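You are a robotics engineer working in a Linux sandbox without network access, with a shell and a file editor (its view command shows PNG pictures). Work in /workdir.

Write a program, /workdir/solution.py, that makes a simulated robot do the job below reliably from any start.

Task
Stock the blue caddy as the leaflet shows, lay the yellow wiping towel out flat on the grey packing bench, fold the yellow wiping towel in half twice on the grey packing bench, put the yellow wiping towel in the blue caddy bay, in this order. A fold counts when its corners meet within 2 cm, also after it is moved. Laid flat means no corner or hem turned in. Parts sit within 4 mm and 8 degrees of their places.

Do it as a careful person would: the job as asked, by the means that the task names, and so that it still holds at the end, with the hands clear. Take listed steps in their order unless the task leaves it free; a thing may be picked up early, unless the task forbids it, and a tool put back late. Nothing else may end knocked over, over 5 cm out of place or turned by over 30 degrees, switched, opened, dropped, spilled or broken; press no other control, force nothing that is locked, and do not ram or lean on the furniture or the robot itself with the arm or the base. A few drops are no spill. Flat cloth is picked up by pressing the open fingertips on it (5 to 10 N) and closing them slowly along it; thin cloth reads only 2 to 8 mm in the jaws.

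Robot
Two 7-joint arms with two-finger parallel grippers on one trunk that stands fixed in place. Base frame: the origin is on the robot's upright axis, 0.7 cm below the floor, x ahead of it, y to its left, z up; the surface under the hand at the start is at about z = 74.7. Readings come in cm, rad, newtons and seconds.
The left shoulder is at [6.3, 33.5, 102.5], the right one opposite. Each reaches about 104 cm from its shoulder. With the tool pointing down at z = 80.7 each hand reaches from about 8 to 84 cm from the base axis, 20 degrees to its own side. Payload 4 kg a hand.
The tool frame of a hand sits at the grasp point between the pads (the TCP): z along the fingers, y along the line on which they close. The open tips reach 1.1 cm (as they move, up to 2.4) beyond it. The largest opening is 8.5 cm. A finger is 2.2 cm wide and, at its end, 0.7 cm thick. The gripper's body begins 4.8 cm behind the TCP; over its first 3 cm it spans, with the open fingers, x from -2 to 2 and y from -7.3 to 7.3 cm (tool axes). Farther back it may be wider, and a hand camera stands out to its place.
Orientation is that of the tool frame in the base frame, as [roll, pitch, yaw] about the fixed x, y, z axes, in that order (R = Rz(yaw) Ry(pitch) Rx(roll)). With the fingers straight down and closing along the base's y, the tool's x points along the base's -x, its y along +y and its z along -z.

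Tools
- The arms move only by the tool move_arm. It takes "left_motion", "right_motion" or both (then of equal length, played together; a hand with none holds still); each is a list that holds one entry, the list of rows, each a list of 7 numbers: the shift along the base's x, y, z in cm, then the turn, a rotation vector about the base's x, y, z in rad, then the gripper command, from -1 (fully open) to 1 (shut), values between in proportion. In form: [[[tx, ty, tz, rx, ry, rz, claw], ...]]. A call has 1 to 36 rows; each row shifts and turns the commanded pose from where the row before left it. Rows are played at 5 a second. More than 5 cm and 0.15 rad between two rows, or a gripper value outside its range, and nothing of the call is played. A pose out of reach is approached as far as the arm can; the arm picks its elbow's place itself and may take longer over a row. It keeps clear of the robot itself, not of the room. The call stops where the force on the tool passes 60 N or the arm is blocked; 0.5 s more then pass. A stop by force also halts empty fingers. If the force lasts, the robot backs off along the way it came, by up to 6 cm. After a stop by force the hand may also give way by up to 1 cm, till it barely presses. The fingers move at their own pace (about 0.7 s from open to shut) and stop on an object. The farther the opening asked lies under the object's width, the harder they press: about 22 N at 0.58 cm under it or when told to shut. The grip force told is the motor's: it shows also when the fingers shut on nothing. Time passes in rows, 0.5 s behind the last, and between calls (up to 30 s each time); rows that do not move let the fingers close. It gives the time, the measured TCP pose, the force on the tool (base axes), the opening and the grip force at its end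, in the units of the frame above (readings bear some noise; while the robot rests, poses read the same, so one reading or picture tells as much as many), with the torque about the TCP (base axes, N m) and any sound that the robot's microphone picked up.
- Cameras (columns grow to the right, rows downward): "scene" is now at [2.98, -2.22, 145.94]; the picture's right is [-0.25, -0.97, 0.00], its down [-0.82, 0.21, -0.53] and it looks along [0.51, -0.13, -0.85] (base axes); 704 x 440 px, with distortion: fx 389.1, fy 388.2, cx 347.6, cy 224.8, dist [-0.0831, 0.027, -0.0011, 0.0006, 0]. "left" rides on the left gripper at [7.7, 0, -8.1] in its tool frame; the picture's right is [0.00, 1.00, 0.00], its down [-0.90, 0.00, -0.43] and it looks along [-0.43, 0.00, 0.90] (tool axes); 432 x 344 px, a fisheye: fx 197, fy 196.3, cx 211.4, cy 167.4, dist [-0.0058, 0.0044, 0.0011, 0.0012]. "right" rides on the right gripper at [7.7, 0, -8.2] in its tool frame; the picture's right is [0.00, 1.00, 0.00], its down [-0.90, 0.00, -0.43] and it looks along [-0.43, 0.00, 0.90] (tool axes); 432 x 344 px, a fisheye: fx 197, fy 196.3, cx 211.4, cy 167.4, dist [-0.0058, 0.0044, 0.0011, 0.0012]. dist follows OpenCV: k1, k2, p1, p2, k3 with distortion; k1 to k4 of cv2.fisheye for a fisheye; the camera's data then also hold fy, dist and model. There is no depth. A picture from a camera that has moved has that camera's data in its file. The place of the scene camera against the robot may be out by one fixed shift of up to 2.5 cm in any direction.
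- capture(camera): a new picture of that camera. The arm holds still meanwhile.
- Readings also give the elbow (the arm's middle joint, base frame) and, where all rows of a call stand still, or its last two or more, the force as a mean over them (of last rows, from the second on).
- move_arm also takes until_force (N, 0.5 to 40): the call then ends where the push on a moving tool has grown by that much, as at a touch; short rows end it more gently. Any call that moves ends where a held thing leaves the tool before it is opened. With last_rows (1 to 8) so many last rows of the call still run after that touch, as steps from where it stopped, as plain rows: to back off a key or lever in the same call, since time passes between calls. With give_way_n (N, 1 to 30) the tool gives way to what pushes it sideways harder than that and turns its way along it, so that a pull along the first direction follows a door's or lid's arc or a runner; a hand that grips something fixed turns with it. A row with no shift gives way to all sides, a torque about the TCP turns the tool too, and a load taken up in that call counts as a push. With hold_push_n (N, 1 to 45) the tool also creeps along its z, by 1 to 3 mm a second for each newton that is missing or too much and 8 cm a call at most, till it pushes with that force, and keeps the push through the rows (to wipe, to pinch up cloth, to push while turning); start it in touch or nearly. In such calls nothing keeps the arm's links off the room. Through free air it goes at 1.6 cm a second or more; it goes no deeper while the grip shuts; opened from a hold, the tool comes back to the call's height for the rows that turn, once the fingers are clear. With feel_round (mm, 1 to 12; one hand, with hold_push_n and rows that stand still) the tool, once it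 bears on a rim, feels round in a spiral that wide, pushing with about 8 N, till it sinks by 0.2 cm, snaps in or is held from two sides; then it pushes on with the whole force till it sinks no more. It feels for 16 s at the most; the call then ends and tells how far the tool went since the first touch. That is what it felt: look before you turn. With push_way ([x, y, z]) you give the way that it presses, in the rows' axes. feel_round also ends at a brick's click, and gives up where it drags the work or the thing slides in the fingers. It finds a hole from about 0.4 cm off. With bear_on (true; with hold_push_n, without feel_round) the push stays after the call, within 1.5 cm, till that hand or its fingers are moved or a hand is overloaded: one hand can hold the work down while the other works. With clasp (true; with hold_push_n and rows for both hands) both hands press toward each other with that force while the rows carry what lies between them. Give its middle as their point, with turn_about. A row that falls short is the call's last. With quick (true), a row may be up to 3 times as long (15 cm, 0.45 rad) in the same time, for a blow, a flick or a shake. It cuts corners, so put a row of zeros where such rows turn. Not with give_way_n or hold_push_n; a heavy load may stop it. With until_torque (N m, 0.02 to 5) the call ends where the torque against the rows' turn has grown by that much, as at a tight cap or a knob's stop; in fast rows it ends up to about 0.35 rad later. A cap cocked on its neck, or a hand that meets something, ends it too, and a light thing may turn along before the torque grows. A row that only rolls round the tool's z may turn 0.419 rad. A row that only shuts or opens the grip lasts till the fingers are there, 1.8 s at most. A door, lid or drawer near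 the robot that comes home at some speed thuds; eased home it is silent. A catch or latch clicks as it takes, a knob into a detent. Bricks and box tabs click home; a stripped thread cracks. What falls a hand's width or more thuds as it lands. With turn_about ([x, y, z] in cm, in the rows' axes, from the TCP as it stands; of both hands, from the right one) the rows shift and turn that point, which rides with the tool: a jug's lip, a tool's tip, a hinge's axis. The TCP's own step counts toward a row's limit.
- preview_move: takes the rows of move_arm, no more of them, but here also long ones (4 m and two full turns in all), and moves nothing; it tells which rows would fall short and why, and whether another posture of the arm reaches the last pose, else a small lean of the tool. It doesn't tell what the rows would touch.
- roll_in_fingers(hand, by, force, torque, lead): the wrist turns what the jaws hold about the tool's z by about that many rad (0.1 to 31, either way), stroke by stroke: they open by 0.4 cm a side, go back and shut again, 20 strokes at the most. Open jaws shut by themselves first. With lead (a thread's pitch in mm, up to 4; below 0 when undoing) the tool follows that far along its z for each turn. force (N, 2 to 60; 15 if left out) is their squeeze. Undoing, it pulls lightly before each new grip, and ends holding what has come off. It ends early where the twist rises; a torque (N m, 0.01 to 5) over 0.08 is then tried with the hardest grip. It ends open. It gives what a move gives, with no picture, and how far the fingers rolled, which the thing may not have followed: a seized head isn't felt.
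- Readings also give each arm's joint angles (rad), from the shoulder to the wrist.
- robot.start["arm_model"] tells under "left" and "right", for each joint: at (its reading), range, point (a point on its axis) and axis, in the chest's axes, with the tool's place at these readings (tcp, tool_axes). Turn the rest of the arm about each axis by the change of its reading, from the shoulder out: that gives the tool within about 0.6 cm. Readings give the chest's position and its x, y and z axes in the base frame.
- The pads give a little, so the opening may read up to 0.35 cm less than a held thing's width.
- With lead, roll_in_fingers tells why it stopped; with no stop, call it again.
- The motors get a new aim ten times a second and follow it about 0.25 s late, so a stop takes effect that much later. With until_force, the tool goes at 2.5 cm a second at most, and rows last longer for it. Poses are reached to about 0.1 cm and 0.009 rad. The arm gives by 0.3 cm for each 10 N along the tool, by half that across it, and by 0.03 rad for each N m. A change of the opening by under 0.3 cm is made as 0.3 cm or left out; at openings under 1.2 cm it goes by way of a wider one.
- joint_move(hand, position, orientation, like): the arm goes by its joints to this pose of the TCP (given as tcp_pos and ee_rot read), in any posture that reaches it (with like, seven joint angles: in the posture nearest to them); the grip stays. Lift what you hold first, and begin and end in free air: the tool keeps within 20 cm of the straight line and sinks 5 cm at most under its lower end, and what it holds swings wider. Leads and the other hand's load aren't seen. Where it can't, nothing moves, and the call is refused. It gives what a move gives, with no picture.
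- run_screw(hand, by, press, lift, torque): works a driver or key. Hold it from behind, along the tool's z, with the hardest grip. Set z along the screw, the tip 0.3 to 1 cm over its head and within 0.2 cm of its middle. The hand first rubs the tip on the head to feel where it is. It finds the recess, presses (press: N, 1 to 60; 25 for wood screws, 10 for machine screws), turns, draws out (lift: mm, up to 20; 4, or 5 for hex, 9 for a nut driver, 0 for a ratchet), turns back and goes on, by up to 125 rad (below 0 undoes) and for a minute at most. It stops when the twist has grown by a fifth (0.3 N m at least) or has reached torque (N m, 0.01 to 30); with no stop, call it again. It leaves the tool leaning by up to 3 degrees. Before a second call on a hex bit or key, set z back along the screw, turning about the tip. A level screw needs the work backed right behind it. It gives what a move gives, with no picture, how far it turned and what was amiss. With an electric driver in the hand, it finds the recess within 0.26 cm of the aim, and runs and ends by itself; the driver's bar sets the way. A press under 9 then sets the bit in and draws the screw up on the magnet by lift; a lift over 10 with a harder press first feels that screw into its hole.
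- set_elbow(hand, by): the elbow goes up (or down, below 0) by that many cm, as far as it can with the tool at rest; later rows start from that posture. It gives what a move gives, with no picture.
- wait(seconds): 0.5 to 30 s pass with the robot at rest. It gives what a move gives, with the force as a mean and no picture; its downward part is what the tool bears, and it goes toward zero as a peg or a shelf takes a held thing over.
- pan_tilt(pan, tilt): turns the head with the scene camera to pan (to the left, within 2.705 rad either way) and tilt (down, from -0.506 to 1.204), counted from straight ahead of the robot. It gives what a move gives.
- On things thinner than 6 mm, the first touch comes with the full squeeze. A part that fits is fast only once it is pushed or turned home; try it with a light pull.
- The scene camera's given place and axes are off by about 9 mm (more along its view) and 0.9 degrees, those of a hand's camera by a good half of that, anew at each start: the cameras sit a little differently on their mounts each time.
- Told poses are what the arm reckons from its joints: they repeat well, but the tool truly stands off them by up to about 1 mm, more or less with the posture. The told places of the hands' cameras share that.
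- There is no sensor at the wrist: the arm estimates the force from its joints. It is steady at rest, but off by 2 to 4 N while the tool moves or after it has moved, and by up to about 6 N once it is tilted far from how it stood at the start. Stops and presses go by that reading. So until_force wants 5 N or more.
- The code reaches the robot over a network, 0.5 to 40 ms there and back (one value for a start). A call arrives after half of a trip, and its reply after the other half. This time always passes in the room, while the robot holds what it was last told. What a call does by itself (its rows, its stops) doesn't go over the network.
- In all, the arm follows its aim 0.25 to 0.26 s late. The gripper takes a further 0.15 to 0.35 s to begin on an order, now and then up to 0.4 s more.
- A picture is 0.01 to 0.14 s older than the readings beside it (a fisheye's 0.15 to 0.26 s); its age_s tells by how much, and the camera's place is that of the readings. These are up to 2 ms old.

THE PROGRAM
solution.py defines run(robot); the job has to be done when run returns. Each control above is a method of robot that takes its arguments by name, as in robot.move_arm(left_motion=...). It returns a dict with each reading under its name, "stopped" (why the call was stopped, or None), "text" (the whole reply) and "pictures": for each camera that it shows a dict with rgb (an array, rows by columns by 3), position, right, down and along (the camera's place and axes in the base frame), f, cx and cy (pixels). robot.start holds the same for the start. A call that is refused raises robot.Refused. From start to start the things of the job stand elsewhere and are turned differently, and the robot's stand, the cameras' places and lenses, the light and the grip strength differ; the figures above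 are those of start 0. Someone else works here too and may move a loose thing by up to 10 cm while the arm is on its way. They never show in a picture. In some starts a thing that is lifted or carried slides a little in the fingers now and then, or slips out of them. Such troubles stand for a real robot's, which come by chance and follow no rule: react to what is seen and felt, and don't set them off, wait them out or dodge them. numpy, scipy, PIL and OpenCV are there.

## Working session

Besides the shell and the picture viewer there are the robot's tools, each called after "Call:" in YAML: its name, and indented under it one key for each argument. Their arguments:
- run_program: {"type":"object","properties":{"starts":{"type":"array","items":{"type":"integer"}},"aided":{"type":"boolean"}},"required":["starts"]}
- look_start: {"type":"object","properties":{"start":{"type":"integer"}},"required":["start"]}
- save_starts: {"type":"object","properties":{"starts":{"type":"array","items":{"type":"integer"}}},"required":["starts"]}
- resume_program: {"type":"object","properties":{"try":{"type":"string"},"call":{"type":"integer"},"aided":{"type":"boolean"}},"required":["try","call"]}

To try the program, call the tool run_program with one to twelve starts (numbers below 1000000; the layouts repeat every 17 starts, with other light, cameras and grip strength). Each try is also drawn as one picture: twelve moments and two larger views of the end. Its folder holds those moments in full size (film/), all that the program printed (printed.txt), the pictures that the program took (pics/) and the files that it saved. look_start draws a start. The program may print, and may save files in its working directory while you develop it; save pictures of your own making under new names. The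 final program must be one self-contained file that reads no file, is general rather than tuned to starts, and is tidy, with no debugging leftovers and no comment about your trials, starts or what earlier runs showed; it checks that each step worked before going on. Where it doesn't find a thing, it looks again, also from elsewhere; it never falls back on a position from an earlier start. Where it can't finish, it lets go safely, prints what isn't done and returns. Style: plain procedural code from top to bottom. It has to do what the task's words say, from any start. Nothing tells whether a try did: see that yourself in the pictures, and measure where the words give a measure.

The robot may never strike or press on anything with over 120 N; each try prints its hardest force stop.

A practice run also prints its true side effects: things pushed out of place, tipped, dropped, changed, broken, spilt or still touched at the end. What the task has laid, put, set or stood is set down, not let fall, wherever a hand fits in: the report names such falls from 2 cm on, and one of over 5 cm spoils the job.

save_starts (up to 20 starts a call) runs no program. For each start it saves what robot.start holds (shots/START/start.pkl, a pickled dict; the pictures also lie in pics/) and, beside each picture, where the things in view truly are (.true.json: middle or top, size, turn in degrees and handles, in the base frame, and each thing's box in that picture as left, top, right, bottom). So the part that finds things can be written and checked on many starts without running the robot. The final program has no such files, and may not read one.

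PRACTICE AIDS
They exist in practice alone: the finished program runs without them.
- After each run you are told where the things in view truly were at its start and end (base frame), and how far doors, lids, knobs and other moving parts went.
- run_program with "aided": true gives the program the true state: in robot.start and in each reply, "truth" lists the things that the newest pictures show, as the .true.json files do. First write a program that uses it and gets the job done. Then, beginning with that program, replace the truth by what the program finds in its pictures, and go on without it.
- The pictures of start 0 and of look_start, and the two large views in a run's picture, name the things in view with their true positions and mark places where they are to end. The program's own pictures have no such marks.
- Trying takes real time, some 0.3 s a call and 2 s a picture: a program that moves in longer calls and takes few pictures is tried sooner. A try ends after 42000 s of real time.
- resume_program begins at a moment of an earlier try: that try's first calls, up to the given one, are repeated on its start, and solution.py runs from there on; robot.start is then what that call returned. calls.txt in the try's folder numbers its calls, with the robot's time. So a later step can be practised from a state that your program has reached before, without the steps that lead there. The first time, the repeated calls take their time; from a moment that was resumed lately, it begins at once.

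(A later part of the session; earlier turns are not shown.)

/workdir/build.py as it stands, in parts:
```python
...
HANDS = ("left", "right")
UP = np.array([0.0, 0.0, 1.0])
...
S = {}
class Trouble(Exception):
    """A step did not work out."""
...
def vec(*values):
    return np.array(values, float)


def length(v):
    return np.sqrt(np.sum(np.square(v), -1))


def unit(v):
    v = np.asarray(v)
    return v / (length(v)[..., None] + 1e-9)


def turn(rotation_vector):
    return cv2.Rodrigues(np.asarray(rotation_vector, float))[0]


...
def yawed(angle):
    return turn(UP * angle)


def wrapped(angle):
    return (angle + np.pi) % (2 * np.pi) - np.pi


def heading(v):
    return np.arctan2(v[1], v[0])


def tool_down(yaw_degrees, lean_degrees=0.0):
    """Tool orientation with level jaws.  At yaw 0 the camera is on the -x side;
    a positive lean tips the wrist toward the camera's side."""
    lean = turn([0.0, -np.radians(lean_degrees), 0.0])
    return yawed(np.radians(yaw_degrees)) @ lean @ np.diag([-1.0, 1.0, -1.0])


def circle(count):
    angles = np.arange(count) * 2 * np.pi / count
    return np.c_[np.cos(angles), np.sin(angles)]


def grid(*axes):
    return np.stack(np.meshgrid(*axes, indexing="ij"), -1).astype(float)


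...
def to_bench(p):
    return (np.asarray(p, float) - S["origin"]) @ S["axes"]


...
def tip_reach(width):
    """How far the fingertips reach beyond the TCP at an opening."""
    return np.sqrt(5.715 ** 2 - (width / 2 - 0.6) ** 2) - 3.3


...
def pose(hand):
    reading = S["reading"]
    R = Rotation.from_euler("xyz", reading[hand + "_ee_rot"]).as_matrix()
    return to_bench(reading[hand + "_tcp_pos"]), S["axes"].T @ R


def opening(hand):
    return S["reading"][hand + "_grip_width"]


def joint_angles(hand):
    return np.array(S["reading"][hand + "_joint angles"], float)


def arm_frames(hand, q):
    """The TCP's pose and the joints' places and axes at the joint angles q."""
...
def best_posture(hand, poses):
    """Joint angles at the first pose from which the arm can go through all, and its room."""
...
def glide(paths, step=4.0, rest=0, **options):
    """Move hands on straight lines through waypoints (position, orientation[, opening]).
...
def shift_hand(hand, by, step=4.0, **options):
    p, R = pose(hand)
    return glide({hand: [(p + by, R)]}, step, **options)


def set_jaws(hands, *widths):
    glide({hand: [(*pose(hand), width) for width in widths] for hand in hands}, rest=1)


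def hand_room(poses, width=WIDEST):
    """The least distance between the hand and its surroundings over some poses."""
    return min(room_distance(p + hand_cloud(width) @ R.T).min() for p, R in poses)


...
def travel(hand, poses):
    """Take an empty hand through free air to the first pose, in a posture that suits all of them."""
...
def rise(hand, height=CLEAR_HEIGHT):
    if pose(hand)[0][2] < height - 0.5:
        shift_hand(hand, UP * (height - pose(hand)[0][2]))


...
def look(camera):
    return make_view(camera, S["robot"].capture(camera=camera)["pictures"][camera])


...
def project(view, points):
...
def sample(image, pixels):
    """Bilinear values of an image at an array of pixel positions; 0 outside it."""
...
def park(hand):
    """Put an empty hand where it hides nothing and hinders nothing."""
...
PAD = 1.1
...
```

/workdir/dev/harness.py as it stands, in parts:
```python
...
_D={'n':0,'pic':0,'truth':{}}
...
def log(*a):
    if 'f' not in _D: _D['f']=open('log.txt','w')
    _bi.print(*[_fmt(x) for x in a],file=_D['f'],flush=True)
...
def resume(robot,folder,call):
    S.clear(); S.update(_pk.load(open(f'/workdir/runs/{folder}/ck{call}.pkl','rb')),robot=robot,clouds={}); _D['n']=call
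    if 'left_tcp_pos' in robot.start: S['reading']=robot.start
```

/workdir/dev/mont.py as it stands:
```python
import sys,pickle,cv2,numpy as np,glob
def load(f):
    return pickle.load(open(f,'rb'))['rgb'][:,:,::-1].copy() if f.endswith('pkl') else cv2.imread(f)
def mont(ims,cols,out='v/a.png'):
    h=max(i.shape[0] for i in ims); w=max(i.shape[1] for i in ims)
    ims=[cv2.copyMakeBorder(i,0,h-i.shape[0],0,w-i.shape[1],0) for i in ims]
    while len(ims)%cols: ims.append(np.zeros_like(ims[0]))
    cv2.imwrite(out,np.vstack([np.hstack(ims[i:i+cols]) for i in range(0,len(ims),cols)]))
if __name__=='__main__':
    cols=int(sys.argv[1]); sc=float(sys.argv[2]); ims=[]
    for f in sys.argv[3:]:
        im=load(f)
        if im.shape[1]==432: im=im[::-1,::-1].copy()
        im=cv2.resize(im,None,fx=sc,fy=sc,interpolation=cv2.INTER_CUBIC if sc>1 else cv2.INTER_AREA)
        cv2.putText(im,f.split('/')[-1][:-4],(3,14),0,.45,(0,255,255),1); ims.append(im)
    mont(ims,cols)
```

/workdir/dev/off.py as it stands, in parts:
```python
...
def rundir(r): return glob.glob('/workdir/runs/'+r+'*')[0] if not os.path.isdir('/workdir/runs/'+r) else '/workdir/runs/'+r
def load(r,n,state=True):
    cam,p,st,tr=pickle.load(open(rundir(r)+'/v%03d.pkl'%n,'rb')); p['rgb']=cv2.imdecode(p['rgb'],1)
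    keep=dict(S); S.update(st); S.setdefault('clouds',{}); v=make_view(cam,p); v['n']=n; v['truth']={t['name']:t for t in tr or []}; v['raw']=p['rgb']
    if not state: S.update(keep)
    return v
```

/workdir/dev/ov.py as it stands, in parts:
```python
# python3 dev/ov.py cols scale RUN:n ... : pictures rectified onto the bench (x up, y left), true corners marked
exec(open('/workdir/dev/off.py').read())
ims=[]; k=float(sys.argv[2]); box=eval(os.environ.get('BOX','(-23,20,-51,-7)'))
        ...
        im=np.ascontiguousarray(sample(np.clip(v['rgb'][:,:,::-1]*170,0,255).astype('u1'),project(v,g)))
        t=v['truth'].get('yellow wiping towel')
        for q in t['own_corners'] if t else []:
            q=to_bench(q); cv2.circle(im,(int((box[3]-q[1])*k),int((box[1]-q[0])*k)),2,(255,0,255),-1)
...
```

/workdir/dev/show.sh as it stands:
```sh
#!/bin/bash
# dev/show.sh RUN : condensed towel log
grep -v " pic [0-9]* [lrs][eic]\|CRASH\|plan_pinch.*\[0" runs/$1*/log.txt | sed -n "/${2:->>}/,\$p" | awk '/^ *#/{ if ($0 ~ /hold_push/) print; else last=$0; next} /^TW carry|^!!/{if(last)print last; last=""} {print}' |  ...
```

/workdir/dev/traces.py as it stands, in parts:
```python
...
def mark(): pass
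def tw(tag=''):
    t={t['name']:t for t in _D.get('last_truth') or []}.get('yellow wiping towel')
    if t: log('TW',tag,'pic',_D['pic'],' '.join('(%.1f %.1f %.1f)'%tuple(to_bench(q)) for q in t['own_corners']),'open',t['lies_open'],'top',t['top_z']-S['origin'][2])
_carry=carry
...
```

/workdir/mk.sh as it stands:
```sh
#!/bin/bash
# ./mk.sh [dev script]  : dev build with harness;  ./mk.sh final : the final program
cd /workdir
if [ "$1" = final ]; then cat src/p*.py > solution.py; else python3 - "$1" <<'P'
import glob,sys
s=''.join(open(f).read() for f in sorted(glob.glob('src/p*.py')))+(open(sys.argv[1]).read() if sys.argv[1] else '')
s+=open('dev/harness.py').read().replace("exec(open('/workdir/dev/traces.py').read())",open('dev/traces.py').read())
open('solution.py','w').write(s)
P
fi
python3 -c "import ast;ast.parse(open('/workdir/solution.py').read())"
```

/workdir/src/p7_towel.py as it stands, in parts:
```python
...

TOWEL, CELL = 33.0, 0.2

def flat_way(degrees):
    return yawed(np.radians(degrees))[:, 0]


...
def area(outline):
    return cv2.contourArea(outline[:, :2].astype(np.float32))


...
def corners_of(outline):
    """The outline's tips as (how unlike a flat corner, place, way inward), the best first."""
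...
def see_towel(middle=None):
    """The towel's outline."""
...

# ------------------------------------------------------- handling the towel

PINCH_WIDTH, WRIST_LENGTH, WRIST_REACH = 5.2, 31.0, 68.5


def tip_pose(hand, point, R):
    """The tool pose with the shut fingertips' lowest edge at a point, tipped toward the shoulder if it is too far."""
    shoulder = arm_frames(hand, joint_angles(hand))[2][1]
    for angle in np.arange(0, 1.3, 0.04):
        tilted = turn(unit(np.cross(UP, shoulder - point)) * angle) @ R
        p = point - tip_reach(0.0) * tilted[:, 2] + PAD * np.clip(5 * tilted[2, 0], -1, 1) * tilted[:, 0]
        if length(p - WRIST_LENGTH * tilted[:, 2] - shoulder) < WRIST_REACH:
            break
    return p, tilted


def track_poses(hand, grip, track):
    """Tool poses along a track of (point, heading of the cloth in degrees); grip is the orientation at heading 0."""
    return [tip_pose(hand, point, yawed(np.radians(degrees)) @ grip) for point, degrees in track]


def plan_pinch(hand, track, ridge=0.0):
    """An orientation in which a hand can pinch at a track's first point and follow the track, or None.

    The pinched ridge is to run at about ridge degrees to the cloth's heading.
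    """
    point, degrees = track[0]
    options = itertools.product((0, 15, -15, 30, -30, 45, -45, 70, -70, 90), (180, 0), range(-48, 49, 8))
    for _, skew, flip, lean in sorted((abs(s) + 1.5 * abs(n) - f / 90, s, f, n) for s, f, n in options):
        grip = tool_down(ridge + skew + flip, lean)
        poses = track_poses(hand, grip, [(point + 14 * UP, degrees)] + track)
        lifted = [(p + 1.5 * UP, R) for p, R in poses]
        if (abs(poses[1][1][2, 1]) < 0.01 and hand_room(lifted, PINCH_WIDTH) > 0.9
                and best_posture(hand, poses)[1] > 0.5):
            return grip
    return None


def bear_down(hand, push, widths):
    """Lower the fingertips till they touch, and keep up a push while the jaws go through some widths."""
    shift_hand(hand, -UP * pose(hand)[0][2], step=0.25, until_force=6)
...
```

View /workdir/v/a.png

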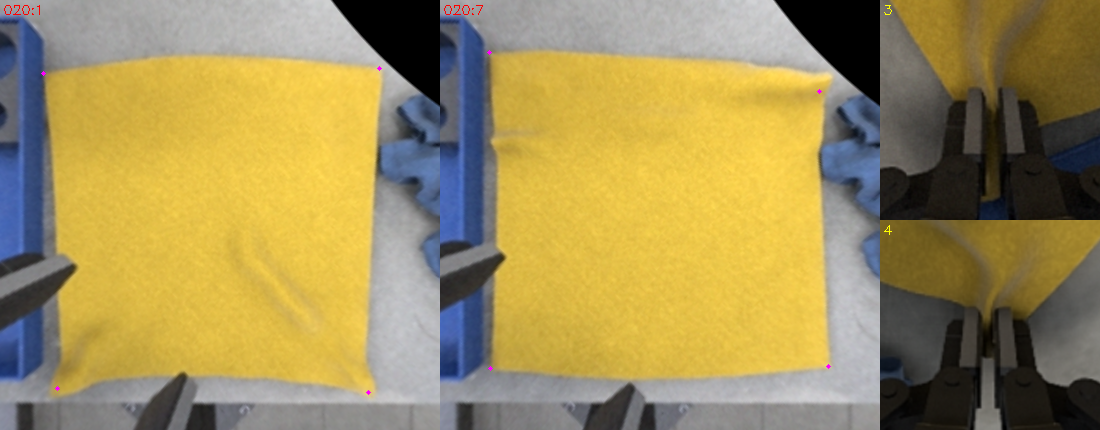

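```bash
cd /workdir && cp src/p7_towel.py dev/p7_old.py && python3 - <<'P'
f='src/p7_towel.py'; s=open(f).read()
s=s.replace("TOWEL, CELL = 33.0, 0.2","TOWEL, CELL = 33.6, 0.2")
a=s.index("# ------------------------------------------------------- handling the towel")
open(f,'w').write(s[:a])
open('src/p8_fold.py','w').write('''# ------------------------------------------------------- handling the towel
# A track is a list of (point, axes) for a pinched place of the towel.  The
# first of the axes is the way in which the cloth was swept into the jaws.

PINCH_WIDTH, WRIST_LENGTH, WRIST_REACH = 4.4, 31.0, 68.5
ALONG_HEM, FROM_HEM = PINCH_WIDTH + 1.2, 1.3


def facing(degrees):
    return yawed(np.radians(degrees))


def tip_pose(hand, point, R):
    """The tool pose with the shut fingertips' lowest edge at a point, tipped toward the shoulder if it is too far."""
    shoulder = arm_frames(hand, joint_angles(hand))[2][1]
    for angle in np.arange(0, 1.3, 0.04):
        tilted = turn(unit(np.cross(UP, shoulder - point)) * angle) @ R
        p = point - tip_reach(0.0) * tilted[:, 2] + PAD * abs(tilted[2, 0]) * UP
        if length(p - WRIST_LENGTH * tilted[:, 2] - shoulder) < WRIST_REACH:
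            break
    return p, tilted


def track_poses(hand, grip, track):
    """Tool poses along a track; grip is the tool's orientation in the track's axes."""
    return [tip_pose(hand, point, axes @ grip) for point, axes in track]


def approach(track):
    """A track, preceded by the way down of the open hand."""
    point, axes = track[0]
    return [(point - PINCH_WIDTH / 2 * axes[:, 0] + height * UP, axes) for height in (14, 0)] + track


def plan_pinch(hand, track, best_lean=0):
    """A grip with which a hand can pinch at a track's first point and follow the track, or None."""
    options = itertools.product((0, 12, -12, 25, -25), (90, 270), range(-48, 49, 8))
    for skew, flip, lean in sorted(options, key=lambda o: 2 * abs(o[0]) + abs(o[2] - best_lean)):
        grip = tool_down(skew + flip, lean if flip == 90 else -lean)
        poses = track_poses(hand, grip, approach(track))
        lifted = [(p + 1.2 * UP, R) for p, R in poses + track_poses(hand, grip, approach(track[-1:])[:2])]
        if (abs(poses[1][1][2, 1]) < 0.01 and hand_room(lifted, PINCH_WIDTH) > 0.6
                and best_posture(hand, poses)[1] > 0.5):
            return grip
    return None


def sweep(hand, push, width):
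    """Bear on the cloth and go to an opening, with the inner finger staying where it is."""
    shift_hand(hand, -UP * pose(hand)[0][2], step=0.25, until_force=6)
    (p, R), now = pose(hand), S["jaws"][hand]
    way = R @ S["pinched"][hand][0]
    widths = [now] * 3 + list(np.linspace(now, width, 9))
    glide({hand: [(p + (now - was) / 2 * way, R, to) for was, to in zip(widths, widths[1:] + [width])]},
          rest=3, hold_push_n=push, push_way=[0, 0, -1])


def pinch(tracks, thickest=1.0):
    """Pinch up the towel at the first point of each hand's track."""
    grips = {hand: plan_pinch(hand, track) for hand, track in tracks.items()}
    if any(grip is None for grip in grips.values()):
        raise Trouble("the towel cannot be reached there")
    for hand, track in tracks.items():
        set_jaws([hand], PINCH_WIDTH)
        travel(hand, track_poses(hand, grips[hand], approach(track)))
    for hand, track in tracks.items():
        S["pinched"][hand] = grips[hand]
        p, R = track_poses(hand, grips[hand], approach(track))[1]
        for push in (7, 10):
            glide({hand: [(p + 3.0 * UP, R, PINCH_WIDTH)]}, step=3.0, rest=1)
            sweep(hand, push, 0.0)
            if opening(hand) > 0.1:
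                break
        if not 0.1 < opening(hand) < thickest:
            raise Trouble(f"the {hand} hand pinched {opening(hand):.2f} cm of towel")


def carry(tracks, step=2.0, rest=0):
    """Move the pinched places of the towel along tracks."""
    glide({hand: track_poses(hand, S["pinched"][hand], track) for hand, track in tracks.items()}, step, rest)
    if any(opening(hand) < 0.08 for hand in tracks):
        raise Trouble("the towel slipped out of the fingers")


def release(hands, smooth=True):
    """Let go of the towel; to smooth the pinched ridges out, the fingers bear on it while they open."""
    for hand in hands if smooth else ():
        sweep(hand, 4, PINCH_WIDTH + 0.6)
    if not smooth:
        set_jaws(hands, PINCH_WIDTH / 2, PINCH_WIDTH)
    glide({hand: [(pose(hand)[0] + 3 * UP, pose(hand)[1])] for hand in hands}, step=1.0)
    glide({hand: [tip_pose(hand, pose(hand)[0] * [1, 1, 0] + 17 * UP, pose(hand)[1])] for hand in hands})
    for hand in hands:
        del S["pinched"][hand]


def laying(end, axes, degrees, drop, drag, end_height=0.9):
    """A track that lays down cloth which hangs by drop, and drags it, so that it stretches from end toward degrees."""
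    return [(end + share * (drop + drag) * flat_way(degrees) + max(height * drop, end_height) * UP, axes)
            for share, height in ((1.05, 1.1), (1.0, 0.95), (0.65, 0.5), (0.3, 0.17), (0.0, 0.0))]


def by_corner(place, inward, hem):
    """Where to pinch by a corner, sweeping along its hem to the left (1) or right (-1) of the way inward."""
    axes = yawed(heading(inward) + hem * np.pi / 4)
    return place + axes @ vec(ALONG_HEM, -hem * FROM_HEM, 0), axes


# ------------------------------------------------------ laying the towel out

def square_tracks(side, drag):
    """Tracks on which the hands lay the towel out by two corners, which end near (side -1) or far (side 1)."""
    tracks = {}
    for hand, across in zip(HANDS, (1, -1)):
        corner = TOWEL / 2 * vec(side, across, 0)
        tracks[hand] = laying(*by_corner(S["site"] + corner, -corner, side * across), 90 + 90 * side, TOWEL - 1, drag)
    return tracks


def spread(corners, side, drag):
    """Lift the towel by two neighbouring corners and lay it out."""
    tracks, across = square_tracks(side, drag), unit(corners[0][1] - corners[1][1])
    twist = wrapped(np.pi / 2 - heading(across))
    for hand, corner, sign in zip(HANDS, corners, (1, -1)):
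        point, axes = by_corner(*corner[1:], side * sign)
        offset = sign * (TOWEL / 2 - ALONG_HEM - 0.3) * across
        turning = [(S["site"] + yawed(share * twist) @ offset + height * TOWEL * UP, yawed(share * twist) @ axes)
                   for share, height in ((0.1, 0.9), (0.55, 1.05))]
        tracks[hand] = [(point, axes), (point + 14 * UP, axes)] + turning + tracks[hand]
    pinch(tracks)
    carry({hand: tracks[hand][1:5] for hand in HANDS}, rest=4)
    carry({hand: tracks[hand][5:] for hand in HANDS})
    release(HANDS)


''')
P
cat > dev/d4.py <<'P'

def dev_run(robot):
    resume(robot,'020_start16',146); S['site']=vec(-1.6,-29.3,0); c=sorted([c for c in corners_of(see_towel()) if c[1][0]<0],key=lambda c:-c[1][1]); spread(c,-1,12); park('right'); o=see_towel(); log(area(o),corners_of(o)); mark()
P
./mk.sh dev/d4.py; cat > dev/pv.py <<'P'
# python3 dev/pv.py RUN [first [last]] : all pictures of a towel run: scene crops, pinch close-ups, rectified top views
exec(open('/workdir/dev/off.py').read())
r=sys.argv[1]; ims=[]; W=int(os.environ.get('W',240)); top=False
ns=[int(x) for x in sys.argv[2].split(',')] if ',' in ''.join(sys.argv[2:3]) else range(int(sys.argv[2]) if sys.argv[2:] else 1,int(sys.argv[3])+1 if sys.argv[3:] else 999)
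for n in ns:
    if not os.path.exists(rundir(r)+'/v%03d.pkl'%n): break
    v=load(r,n); cam=v['camera']; was=top; top=cam!='scene' and cam not in S.get('pinched',{}) and pose(cam)[0][2]>12
    if cam=='scene' and was and isinstance(ns,range): continue
    raw=np.clip(v['rgb'][:,:,::-1]*160,0,255).astype('u1'); t=v['truth'].get('yellow wiping towel')
    if top:
        c=to_bench(t['centre']) if t else vec(0,-29,0); h=22 if not t or t['lies_open']>.36 else 15; k=W/2/h
        g=grid(c[0]+h-np.arange(W)/k,c[1]+h-np.arange(W)/k,[.6])[:,:,0]; im=np.ascontiguousarray(sample(raw,project(v,g)))
        for q in t['own_corners'] if t else []:
            q=to_bench(q); cv2.circle(im,(int((c[1]+h-q[1])*k),int((c[0]+h-q[0])*k)),1,(255,0,255),-1)
    else:
        if cam=='scene': u,w=project(v,vec(-2,-24,5)); k=W/240*389/v['f']
        else: p,R=pose(cam); u,w=project(v,p+2*R[:,2]); k=W/150
        im=cv2.warpAffine(raw,np.array([[k,0,W/2-k*u],[0,k,W/2-k*w]]),(W,W),flags=cv2.INTER_CUBIC)
    cv2.putText(im,str(n),(3,14),0,.45,(0,0,255),1); ims.append(im)
mont(ims,min(len(ims),int(os.environ.get('C',5))))
P
```

```text
(no output)
```

Call:
resume_program:
  try: "020_start16"
  call: 146
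  aided: true

```text
start 16: the program ran to its end; ended at 428 s after 34 calls; force stops 0; side effects: none; picture: runs/021_start16/film.png
truly, at the start (base frame, cm): soda wash bottle middle [81.4, 35.7, 79.7], turned -110.0 degrees; top-up water bottle middle [61.7, 39.7, 81.2], turned -89.0 degrees; terminal grease tub middle [53.6, 47.2, 77.2], turned -89.0 degrees; bulb hydrometer middle [53.7, 39.6, 81.7], turned -89.0 degrees; spare fuse tube middle [31.7, 38.8, 77.3], turned 103.0 degrees; plus post adapter middle [45.7, 39.5, 76.9], turned -89.0 degrees; minus post adapter middle [35.4, 51.6, 76.4], turned 9.0 degrees; terminal brush middle [62.2, 46.8, 78.8], turned 139.0 degrees; yellow wiping towel middle [51.3, -4.2, 75.9], its own corners [[49.7, -8.0, 74.3], [41.2, -3.1, 74.3], [47.7, 4.4, 76.2], [60.5, -15.9, 74.3]], 30% lying open; grey packing bench top [70.4, -15.1, 74.0], turned -89.0 degrees; blue caddy bay top [45.0, 21.8, 74.5], turned -89.0 degrees; supplies stand middle [49.7, 43.3, 74.9], turned -89.0 degrees; blue call-out caddy middle [50.5, 21.8, 75.8], turned -89.0 degrees; blue work t-shirt middle [52.3, -36.6, 78.1], its own corners (two of the hem, then the upper outer ends) [[56.5, -23.0, 74.1], [54.2, -36.6, 74.1], [44.6, -28.1, 74.2], [60.1, -29.6, 74.1]], the middle of its top edge [51.7, -50.6, 74.9], 13% lying open
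truly, at the end (base frame, cm): soda wash bottle middle [81.4, 35.7, 79.7], turned -110.0 degrees; top-up water bottle middle [61.7, 39.7, 81.2], turned -89.0 degrees; terminal grease tub middle [53.6, 47.2, 77.2], turned -89.0 degrees; bulb hydrometer middle [53.7, 39.6, 81.7], turned -89.0 degrees; spare fuse tube middle [31.7, 38.8, 77.3], turned 103.0 degrees; plus post adapter middle [45.7, 39.5, 76.9], turned -89.0 degrees; minus post adapter middle [35.4, 51.6, 76.4], turned 9.0 degrees; terminal brush middle [62.2, 46.8, 78.8], turned 139.0 degrees; yellow wiping towel middle [49.2, -7.6, 74.3], its own corners [[65.3, 9.2, 74.4], [65.3, -24.6, 74.3], [32.2, -24.1, 74.4], [32.0, 9.0, 74.4]], 99% lying open; grey packing bench top [70.4, -15.1, 74.0], turned -89.0 degrees; blue caddy bay top [45.0, 21.8, 74.5], turned -89.0 degrees; blue work t-shirt middle [52.3, -36.6, 78.1], its own corners (two of the hem, then the upper outer ends) [[53.9, -22.3, 74.1], [54.2, -36.6, 74.1], [44.6, -28.1, 74.2], [60.1, -29.6, 74.1]], the middle of its top edge [51.7, -50.6, 74.9], 13% lying open; supplies stand middle [49.7, 43.3, 74.9], turned -89.0 degrees; blue call-out caddy middle [50.5, 21.8, 75.8], turned -89.0 degrees
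```

```bash
cd /workdir && dev/show.sh 021 TW 260; python3 dev/pv.py 021 3
```

```text
TW see pic 2 (14.8 -11.9 0.3) (10.8 -45.0 0.3) (-16.6 -45.9 0.3) (-16.8 -12.1 0.3) open 0.93 top 2.33
#157 t373 l [-15.73 -17.9 2.76] R(-6,0,-0) F [-4 3 8] w 0.39 {hold_push_n:7}
#160 t383 r [-15.56 -40.27 2.73] R(-175,0,0) F [ 0 -4 8] w 0.57 {hold_push_n:7}
#164 t394 l [ 28.4 -17.57 38.16] R(-5,37,-14) F [-3 1 -2] w 0.39 r [ 28.21 -40.69 38.17] R(-178,-34,-6) F [-1 0 -2] w 0.51 
TW carry pic 5 (31.1 -11.6 9.6) (31.5 -45.1 8.9) (28.8 -41.0 33.6) (29.5 -17.7 33.8) open 0.16 top 38.43
#167 t403 l [-17.1 -18.09 3.32] R(0,-0,-0) F [-4 0 3] w 0.39 r [-17.05 -40.44 3.36] R(-180,-0,0) F [ 2 0 -1] w 0.51 
TW carry pic 6 (14.7 -12.8 0.4) (14.2 -46.6 0.3) (-19.1 -42.0 0.3) (-18.7 -16.4 0.3) open 0.92 top 2.33
#170 t408 l [-17.15 -15.64 2.47] R(-0,0,-0) F [-1 0 5] w 5.01 {hold_push_n:4}
#172 t413 r [-16.96 -42.94 2.47] R(-180,-0,-0) F [0 3 3] w 5.04 {hold_push_n:4}
TW see pic 8 (14.7 -12.8 0.4) (14.2 -46.6 0.3) (-18.9 -45.6 0.4) (-18.6 -12.5 0.4) open 0.99 top 1.13
1104.73 ((1.12 [-18.66 -45.74 0. ] [0.68 0.74 0. ]) (5.94 [-18.32 -12.72 0. ] [ 0.65 -0.76 0. ]) (6.36 [ 13.9 -47.1 0. ] [-0.56 0.83 0. ]) (8.11 [ 14.46 -13.32 0. ] [-0.67 -0.75 0. ]))
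>> mark at call 180
= mark -> None [0.0s]
```

View /workdir/v/a.png

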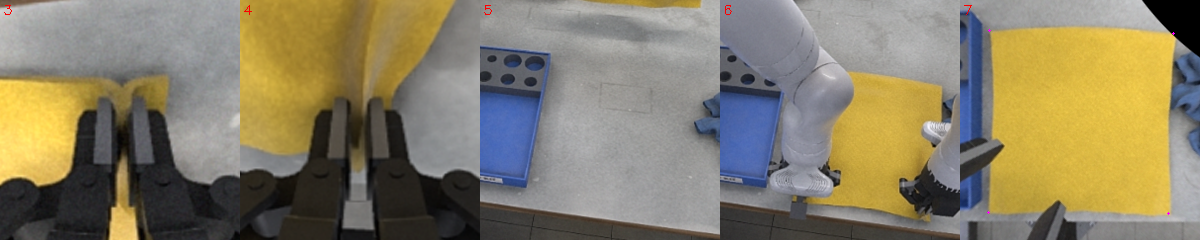

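```bash
cd /workdir && cat > dev/d4.py <<'P'

def tc():
    look('scene'); return np.array([to_bench(q)*[1,1,0] for q in _D['truth']['yellow wiping towel']['own_corners']])
def folding(start,end,axes,tilt,endz=1.5):
    d=length(end-start)/2; hinge=np.cross(UP,unit(end-start))
    return [(start+s*(end-start)+max(h*d,endz*s)*UP,turn(hinge*np.radians(tilt)*min(1.3*s,1))@axes) for s,h in ((0,0),(0.2,0.55),(0.5,0.93),(0.8,0.55),(1,0))]
def dev_run(robot):
    resume(robot,'021_start16',180); A,B,C,D=tc(); m=(A+B+C+D)/4; tr={}
    for h,s,t,k,tilt in (('left',A,D,1,0),('right',B,C,-1,40)):
        p,ax=by_corner(s,m-s,k); q,_=by_corner(t,m-t,-k); tr[h]=folding(p,q,ax,tilt)
    pinch(tr); carry({h:tr[h][1:3] for h in HANDS},step=1.5); carry({h:tr[h][3:] for h in HANDS},step=1.5); look('left'); look('right'); mark(); release(HANDS)
    park('right'); o=see_towel(); log(area(o),corners_of(o)); mark()
P
./mk.sh dev/d4.py
```

```text
(no output)
```

Call:
resume_program:
  try: "021_start16"
  call: 180
  aided: true

```text
start 16: the program ran to its end; ended at 496 s after 31 calls; force stops 0; side effects: none; picture: runs/022_start16/film.png
truly, at the start (base frame, cm): soda wash bottle middle [81.4, 35.7, 79.7], turned -110.0 degrees; top-up water bottle middle [61.7, 39.7, 81.2], turned -89.0 degrees; terminal grease tub middle [53.6, 47.2, 77.2], turned -89.0 degrees; bulb hydrometer middle [53.7, 39.6, 81.7], turned -89.0 degrees; spare fuse tube middle [31.7, 38.8, 77.3], turned 103.0 degrees; plus post adapter middle [45.7, 39.5, 76.9], turned -89.0 degrees; minus post adapter middle [35.4, 51.6, 76.4], turned 9.0 degrees; terminal brush middle [62.2, 46.8, 78.8], turned 139.0 degrees; yellow wiping towel middle [51.3, -4.2, 75.9], its own corners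 [[49.7, -8.0, 74.3], [41.2, -3.1, 74.3], [47.7, 4.4, 76.2], [60.5, -15.9, 74.3]], 30% lying open; grey packing bench top [70.4, -15.1, 74.0], turned -89.0 degrees; blue caddy bay top [45.0, 21.8, 74.5], turned -89.0 degrees; supplies stand middle [49.7, 43.3, 74.9], turned -89.0 degrees; blue call-out caddy middle [50.5, 21.8, 75.8], turned -89.0 degrees; blue work t-shirt middle [52.3, -36.6, 78.1], its own corners (two of the hem, then the upper outer ends) [[56.5, -23.0, 74.1], [54.2, -36.6, 74.1], [44.6, -28.1, 74.2], [60.1, -29.6, 74.1]], the middle of its top edge [51.7, -50.6, 74.9], 13% lying open
truly, at the end (base frame, cm): soda wash bottle middle [81.4, 35.7, 79.7], turned -110.0 degrees; top-up water bottle middle [61.7, 39.7, 81.2], turned -89.0 degrees; terminal grease tub middle [53.6, 47.2, 77.2], turned -89.0 degrees; bulb hydrometer middle [53.7, 39.6, 81.7], turned -89.0 degrees; spare fuse tube middle [31.7, 38.8, 77.3], turned 103.0 degrees; plus post adapter middle [45.7, 39.5, 76.9], turned -89.0 degrees; minus post adapter middle [35.4, 51.6, 76.4], turned 9.0 degrees; terminal brush middle [62.2, 46.8, 78.8], turned 139.0 degrees; yellow wiping towel middle [37.9, -7.6, 74.9], its own corners [[33.5, 8.0, 75.7], [35.4, -23.4, 75.4], [31.4, -24.4, 74.4], [31.8, 9.4, 74.6]], 44% lying open; grey packing bench top [70.4, -15.1, 74.0], turned -89.0 degrees; blue caddy bay top [45.0, 21.8, 74.5], turned -89.0 degrees; blue work t-shirt middle [52.3, -36.6, 78.1], its own corners (two of the hem, then the upper outer ends) [[54.3, -22.3, 74.1], [54.2, -36.6, 74.1], [44.6, -28.1, 74.2], [60.1, -29.6, 74.1]], the middle of its top edge [51.7, -50.6, 74.9], 13% lying open; supplies stand middle [49.7, 43.3, 74.9], turned -89.0 degrees; blue call-out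 caddy middle [50.5, 21.8, 75.8], turned -89.0 degrees
```

```bash
cd /workdir && dev/show.sh 022 . 260; python3 dev/pv.py 022 2,3,4,5,6,7,8,9
```

```text
= plan_pinch right -> R(-258,24,0) [1.9s]
#188 t452 l [ 13.39 -18.23 2.77] R(-1,0,0) F [-4 3 8] w 0.39 {hold_push_n:7}
#191 t461 r [ 13.72 -41.09 2.87] R(-169,14,0) F [ 0 -4 6] w 0.60 {hold_push_n:7}
#194 t466 l [ -2.05 -18.29 16.62] R(-0,-0,0) F [-3 0 -1] w 0.39 r [ -2.5 -40.13 16.14] R(-171,-1,5) F [ 1 0 -2] w 0.60 
TW carry pic 4 (-0.5 -17.2 12.8) (-0.6 -40.7 12.2) (-18.7 -45.7 0.4) (-18.2 -12.3 0.5) open 0.54 top 15.53
#196 t470 l [-17.42 -18.19 3.88] R(-0,0,-0) F [-1 1 2] w 0.39 r [-18.18 -39.87 4.14] R(-172,-16,7) F [3 0 1] w 0.57 
TW carry pic 5 (-15.7 -16.8 1.1) (-15.2 -40.6 1.3) (-19.6 -45.7 0.4) (-18.9 -12.3 0.6) open 0.43 top 3.63
>> mark at call 199
= mark -> None [0.0s]
#201 t476 l [-17.35 -15.75 3.21] R(-0,0,-0) F [-2 -2 2] w 5.04 {hold_push_n:4}
#203 t481 r [-18.2 -42.14 3.24] R(-173,-16,7) F [0 5 3] w 5.04 {hold_push_n:4}
TW see pic 9 (-17.2 -13.6 1.7) (-15.7 -45.0 1.4) (-19.7 -45.9 0.4) (-18.8 -12.1 0.6) open 0.44 top 2.63
477.52 ((5.08 [-19.74 -45.83 0. ] [0.7 0.72 0. ]) (5.68 [ -5.46 -13.14 0. ] [-0.81 -0.59 0. ]) (5.84 [ -6.6 -46.8 0. ] [-0.6 0.8 0. ]) (18.83 [-18.8 -12.2 0. ] [ 0.49 -0.87 0. ]) (23.65 [-20.96 -14.98 0. ] [ 0.96 -0.28 0. ]))
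>> mark at call 211
= mark -> None [0.0s]
```

View /workdir/v/a.png

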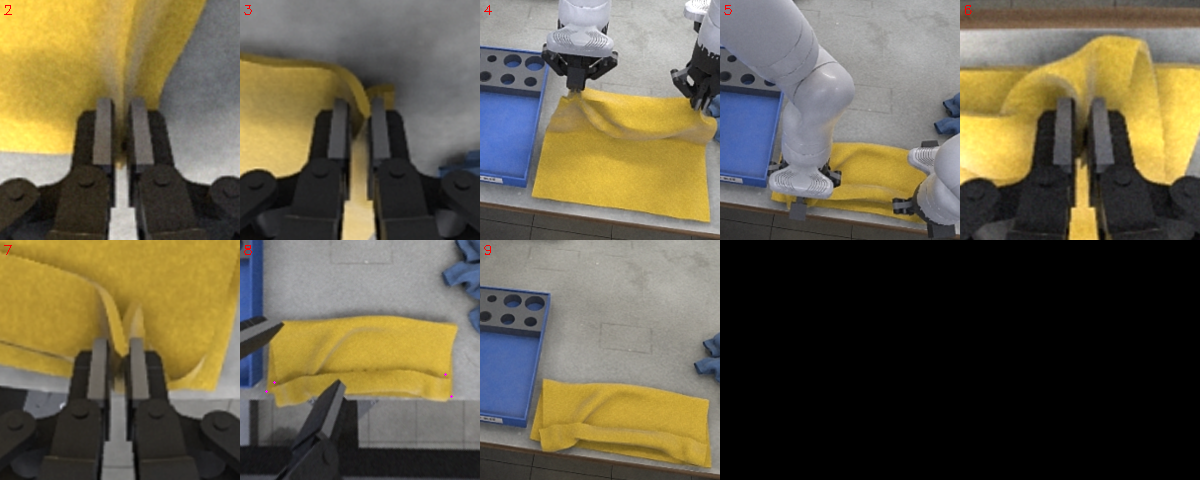

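```bash
cd /workdir
cat > dev/d4.py <<'P'

def tc():
    look('scene'); tw('tc'); return np.array([to_bench(q)*[1,1,0] for q in _D['truth']['yellow wiping towel']['own_corners']])
def dev_run(robot):
    resume(robot,'021_start16',180); A,B,C,D=tc(); m=(A+B+C+D)/4; tr={}
    for h,s,k in (('left',D,-1),('right',C,1)):
        p,ax=by_corner(s,m-s,k); q=vec(-12,-30.5-k*(TOWEL/2-ALONG_HEM),0); a2=facing(90*k)
        tr[h]=[(p,ax),(p+vec(3,0,14),ax)]+[(q+vec(x,0,z),a2) for x,z in ((2,32),(-7,37),(-6,31),(8,21),(22,16),(16,14),(8,9),(1.3,1.5))]
    pinch(tr); carry({h:tr[h][1:4] for h in HANDS},rest=4); carry({h:tr[h][4:8] for h in HANDS},step=1.5)
    A,B,C,D=tc(); u=np.cross(UP,unit(B-A)); m=(A+B)/2+u*TOWEL/2
    for h,s,k in (('left',A,-1),('right',B,1)):
        p,ax=by_corner(s,m-s,k); tr[h]=[(p+7*u+9*UP,ax),(p+0.5*u+3*UP,ax),(p+1.5*UP,ax)]
    carry(tr,step=1.5); release(HANDS)
    park('right'); o=see_towel(); log(area(o),corners_of(o)); mark()
P
./mk.sh dev/d4.py
```

```text
(no output)
```

Call:
resume_program:
  try: "021_start16"
  call: 180
  aided: true

```text
start 16: the program ran to its end; ended at 504 s after 33 calls; force stops 0; side effects: none; picture: runs/023_start16/film.png
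truly, at the start (base frame, cm): soda wash bottle middle [81.4, 35.7, 79.7], turned -110.0 degrees; top-up water bottle middle [61.7, 39.7, 81.2], turned -89.0 degrees; terminal grease tub middle [53.6, 47.2, 77.2], turned -89.0 degrees; bulb hydrometer middle [53.7, 39.6, 81.7], turned -89.0 degrees; spare fuse tube middle [31.7, 38.8, 77.3], turned 103.0 degrees; plus post adapter middle [45.7, 39.5, 76.9], turned -89.0 degrees; minus post adapter middle [35.4, 51.6, 76.4], turned 9.0 degrees; terminal brush middle [62.2, 46.8, 78.8], turned 139.0 degrees; yellow wiping towel middle [51.3, -4.2, 75.9], its own corners [[49.7, -8.0, 74.3], [41.2, -3.1, 74.3], [47.7, 4.4, 76.2], [60.5, -15.9, 74.3]], 30% lying open; grey packing bench top [70.4, -15.1, 74.0], turned -89.0 degrees; blue caddy bay top [45.0, 21.8, 74.5], turned -89.0 degrees; supplies stand middle [49.7, 43.3, 74.9], turned -89.0 degrees; blue call-out caddy middle [50.5, 21.8, 75.8], turned -89.0 degrees; blue work t-shirt middle [52.3, -36.6, 78.1], its own corners (two of the hem, then the upper outer ends) [[56.5, -23.0, 74.1], [54.2, -36.6, 74.1], [44.6, -28.1, 74.2], [60.1, -29.6, 74.1]], the middle of its top edge [51.7, -50.6, 74.9], 13% lying open
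truly, at the end (base frame, cm): soda wash bottle middle [81.4, 35.7, 79.7], turned -110.0 degrees; top-up water bottle middle [61.7, 39.7, 81.2], turned -89.0 degrees; terminal grease tub middle [53.6, 47.2, 77.2], turned -89.0 degrees; bulb hydrometer middle [53.7, 39.6, 81.7], turned -89.0 degrees; spare fuse tube middle [31.7, 38.8, 77.3], turned 103.0 degrees; plus post adapter middle [45.7, 39.5, 76.9], turned -89.0 degrees; minus post adapter middle [35.4, 51.6, 76.4], turned 9.0 degrees; terminal brush middle [62.2, 46.8, 78.8], turned 139.0 degrees; yellow wiping towel middle [51.0, -8.6, 74.7], its own corners [[42.9, 8.4, 74.3], [43.1, -25.5, 74.9], [43.4, -23.9, 75.1], [43.2, 6.7, 74.9]], 52% lying open; grey packing bench top [70.4, -15.1, 74.0], turned -89.0 degrees; blue caddy bay top [45.0, 21.8, 74.5], turned -89.0 degrees; blue work t-shirt middle [52.3, -36.6, 78.1], its own corners (two of the hem, then the upper outer ends) [[54.4, -22.4, 74.1], [54.2, -36.6, 74.1], [44.6, -28.1, 74.2], [60.1, -29.6, 74.1]], the middle of its top edge [51.7, -50.6, 74.9], 13% lying open; supplies stand middle [49.7, 43.3, 74.9], turned -89.0 degrees; blue call-out caddy middle [50.5, 21.8, 75.8], turned -89.0 degrees
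```

```bash
cd /workdir && dev/show.sh 023 . 260; python3 dev/pv.py 023 4,5,7,8,9
```

```text
TW tc pic 1 (14.7 -12.8 0.4) (14.2 -46.6 0.3) (-18.9 -45.6 0.4) (-18.6 -12.5 0.4) open 0.99 top 1.13
#188 t450 l [-17.35 -17.91 2.78] R(-1,-0,-0) F [-2 4 8] w 0.60 {hold_push_n:7}
#191 t459 r [-17.51 -40.21 2.74] R(-181,-0,0) F [ 0 -5 6] w 0.63 {hold_push_n:7}
#194 t466 l [-18.93 -19.33 39.3 ] R(0,-0,0) F [-2 1 1] w 0.39 r [-19.03 -41.58 39.15] R(-180,0,-0) F [ 1 0 -2] w 0.57 
TW carry pic 4 (-18.2 -13.3 8.9) (-17.0 -46.7 8.8) (-20.4 -41.9 34.9) (-20.2 -18.5 35.2) open 0.18 top 38.33
#197 t475 l [ 4. -19.32 16.43] R(-0,0,0) F [-2 0 1] w 0.39 r [ 4.02 -41.68 16.45] R(-180,-0,0) F [ 1 1 -1] w 0.57 
TW carry pic 5 (-7.8 -13.4 0.3) (-7.9 -47.1 1.2) (2.7 -42.2 12.2) (2.7 -18.5 12.3) open 0.53 top 15.53
TW tc pic 6 (-7.8 -13.4 0.3) (-7.9 -47.1 1.2) (2.6 -42.2 12.2) (2.7 -18.5 12.3) open 0.53 top 15.53
#200 t479 l [ -6.5 -19. 3.81] R(-0,-0,0) F [-3 0 0] w 0.39 r [ -6.63 -41.55 3.88] R(-180,-0,-0) F [1 1 0] w 0.57 
TW carry pic 7 (-7.8 -13.4 0.3) (-8.0 -47.2 1.0) (-7.5 -42.8 0.7) (-7.4 -17.5 0.7) open 0.52 top 3.13
#203 t484 l [ -6.47 -16.55 2.84] R(-1,-0,-0) F [-2 -1 3] w 5.04 {hold_push_n:4}
#205 t490 r [ -6.6 -43.98 2.75] R(-180,-0,-0) F [0 2 3] w 5.01 {hold_push_n:4}
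TW see pic 9 (-7.8 -13.3 0.3) (-8.0 -47.2 0.9) (-7.7 -45.6 1.1) (-7.5 -15.0 0.9) open 0.52 top 2.93
569.92 ((1.79 [ 8.8 -14.03 0. ] [-0.73 -0.69 0. ]) (2.59 [ -7.82 -13.66 0. ] [ 0.72 -0.7 0. ]) (2.95 [ 8.21 -48.18 0. ] [-0.69 0.73 0. ]) (3.99 [ -7.99 -47.4 0. ] [0.71 0.71 0. ]))
>> mark at call 213
= mark -> None [0.0s]
```

View /workdir/v/a.png

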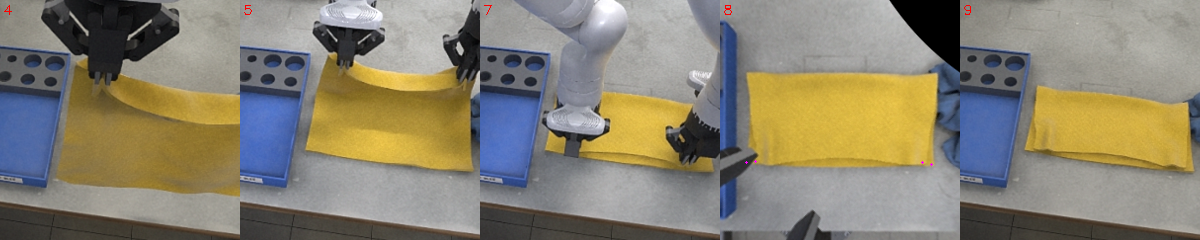

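```bash
cd /workdir && cat > dev/common.py <<'P'

def tc():
    look('scene'); tw('tc'); return np.array([to_bench(q)*[1,1,0] for q in _D['truth']['yellow wiping towel']['own_corners']])
P
cat dev/common.py >> dev/traces.py; cat > dev/d4.py <<'P'

def jaw_move(hand,w1,sign):
    (p,R),now=pose(hand),S['jaws'][hand]; way=R@S['pinched'][hand][0]; ws=list(np.linspace(now,w1,9))
    glide({hand:[(p+sign*(now-a)/2*way,R,b) for a,b in zip(ws,ws[1:]+[w1])]},rest=2)
def dev_run(robot):
    resume(robot,'023_start16',213); _D['n']=201
    for h,k in (('left',-1),('right',1)): S['pinched'][h]=facing(90*k).T@pose(h)[1]; S['jaws'][h]=0
    sweep('left',4,6.0); tc(); shift_hand('left',0.4*UP); jaw_move('left',1.5,-1); tc(); look('left')
    shift_hand('right',-3*UP,step=.25,until_force=6); shift_hand('right',0.3*UP); jaw_move('right',6.5,1); tc(); look('right'); jaw_move('right',1.5,-1); tc(); look('right')
    for h in HANDS: rise(h)
    S['pinched']={}
    park('right'); o=see_towel(); log(area(o),corners_of(o)); mark()
P
./mk.sh dev/d4.py
```

```text
(no output)
```

Call:
resume_program:
  try: "023_start16"
  call: 201
  aided: true

```text
start 16: the program ran to its end; ended at 488 s after 5 calls; force stops 0; side effects: wiping towel is still touched; picture: runs/024_start16/film.png
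truly, at the start (base frame, cm): soda wash bottle middle [81.4, 35.7, 79.7], turned -110.0 degrees; top-up water bottle middle [61.7, 39.7, 81.2], turned -89.0 degrees; terminal grease tub middle [53.6, 47.2, 77.2], turned -89.0 degrees; bulb hydrometer middle [53.7, 39.6, 81.7], turned -89.0 degrees; spare fuse tube middle [31.7, 38.8, 77.3], turned 103.0 degrees; plus post adapter middle [45.7, 39.5, 76.9], turned -89.0 degrees; minus post adapter middle [35.4, 51.6, 76.4], turned 9.0 degrees; terminal brush middle [62.2, 46.8, 78.8], turned 139.0 degrees; yellow wiping towel middle [51.3, -4.2, 75.9], its own corners [[49.7, -8.0, 74.3], [41.2, -3.1, 74.3], [47.7, 4.4, 76.2], [60.5, -15.9, 74.3]], 30% lying open; grey packing bench top [70.4, -15.1, 74.0], turned -89.0 degrees; blue caddy bay top [45.0, 21.8, 74.5], turned -89.0 degrees; supplies stand middle [49.7, 43.3, 74.9], turned -89.0 degrees; blue call-out caddy middle [50.5, 21.8, 75.8], turned -89.0 degrees; blue work t-shirt middle [52.3, -36.6, 78.1], its own corners (two of the hem, then the upper outer ends) [[56.5, -23.0, 74.1], [54.2, -36.6, 74.1], [44.6, -28.1, 74.2], [60.1, -29.6, 74.1]], the middle of its top edge [51.7, -50.6, 74.9], 13% lying open
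truly, at the end (base frame, cm): soda wash bottle middle [81.4, 35.7, 79.7], turned -110.0 degrees; top-up water bottle middle [61.7, 39.7, 81.2], turned -89.0 degrees; terminal grease tub middle [53.6, 47.2, 77.2], turned -89.0 degrees; bulb hydrometer middle [53.7, 39.6, 81.7], turned -89.0 degrees; spare fuse tube middle [31.7, 38.8, 77.3], turned 103.0 degrees; plus post adapter middle [45.7, 39.5, 76.9], turned -89.0 degrees; minus post adapter middle [35.4, 51.6, 76.4], turned 9.0 degrees; terminal brush middle [62.2, 46.8, 78.8], turned 139.0 degrees; yellow wiping towel middle [50.6, -7.6, 74.7], its own corners [[43.0, 9.2, 74.3], [43.0, -24.4, 75.0], [43.8, -20.2, 74.6], [43.1, 7.4, 74.6]], 50% lying open; grey packing bench top [70.4, -15.1, 74.0], turned -89.0 degrees; blue caddy bay top [45.0, 21.8, 74.5], turned -89.0 degrees; blue call-out caddy middle [50.5, 21.8, 75.8], turned -89.0 degrees; blue work t-shirt middle [52.3, -36.6, 78.1], its own corners (two of the hem, then the upper outer ends) [[54.3, -22.4, 74.1], [54.2, -36.6, 74.1], [44.6, -28.1, 74.2], [60.1, -29.6, 74.1]], the middle of its top edge [51.7, -50.6, 74.9], 13% lying open; supplies stand middle [49.7, 43.3, 74.9], turned -89.0 degrees
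CRASH Trouble('a move was stopped: stopped in row 10 (left hand): the held thing left the tool; the comman
```

```bash
cd /workdir && dev/show.sh 024 . 160; grep "until" runs/024*/log.txt | cut -c1-70; python3 dev/pv.py 024 3,5,7,8,9
```

```text
#203 t484 l [ -6.52 -16.06 2.57] R(-0,-0,-0) F [-2 -1 3] w 6.03 {hold_push_n:4}
TW tc pic 1 (-7.8 -13.4 0.3) (-8.0 -47.2 1.0) (-7.5 -42.8 0.7) (-7.7 -15.4 0.9) open 0.52 top 3.13
#206 t488 l [ -6.55 -14.32 3.44] R(-0,0,-1) F [-1 -2 4] w 1.53 
!! NOTE 206 stopped in row 10 (left hand): the held thing left the tool; the commanded pose is now the measured one
#202 move_ t481 l [ -6.44 -19.04 3.19] R(-0,-0,0) F [-3 0 4] w 0.39 q3Traceback (most recent call last):
  File "/workdir/dev/pv.py", line 20, in <module>
    mont(ims,min(len(ims),int(os.environ.get('C',5))))
    ~~~~^^^^^^^^^^^^^^^^^^^^^^^^^^^^^^^^^^^^^^^^^^^^^^
  File "/workdir/dev/mont.py", line 5, in mont
    h=max(i.shape[0] for i in ims); w=max(i.shape[1] for i in ims)
ValueError: max() iterable argument is empty
```

View /workdir/v/a.png

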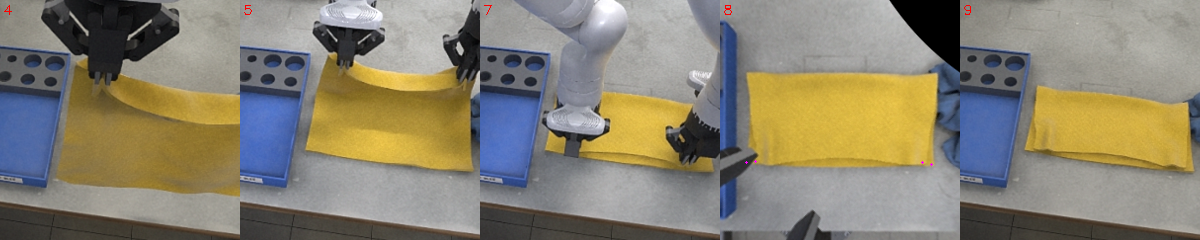

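```bash
cd /workdir && cat > dev/d4.py <<'P'

def jaw_move(hand,w1,sign):
    (p,R),now=pose(hand),S['jaws'][hand]; way=R@S['pinched'][hand][0]; ws=list(np.linspace(now,w1,9))
    glide({hand:[(p+sign*(now-a)/2*way+(tip_reach(a)-tip_reach(now))*UP,R,b) for a,b in zip(ws,ws[1:]+[w1])]},rest=2)
def stroke(h,p,R,dz):
    way=R@S['pinched'][h][0]
    glide({h:[(pose(h)[0]+3.5*UP,R),(p+way*1.5+3.5*UP,R,0.0)]},step=1,rest=3)
    glide({h:[(p+way*1.5+dz*UP,R),(p-4.5*way+dz*UP,R)]},step=.7,rest=1); shift_hand(h,4*UP)
def dev_run(robot):
    resume(robot,'023_start16',213); _D['n']=201
    for h,k in (('left',-1),('right',1)): S['pinched'][h]=facing(90*k).T@pose(h)[1]; S['jaws'][h]=0
    p,R=pose('left'); p[2]=3.2
    sweep('left',8,5.0); tc(); stroke('left',p,R,.6); tc(); look('left')
    shift_hand('right',-3*UP,step=.25,until_force=6); p,R=pose('right'); shift_hand('right',0.3*UP); jaw_move('right',6.5,1); tc(); look('right'); stroke('right',p,R,.5); tc(); look('right')
    for h in HANDS: rise(h)
    S['pinched']={}
    park('right'); o=see_towel(); log(area(o),corners_of(o)); mark()
P
./mk.sh dev/d4.py
```

```text
(no output)
```

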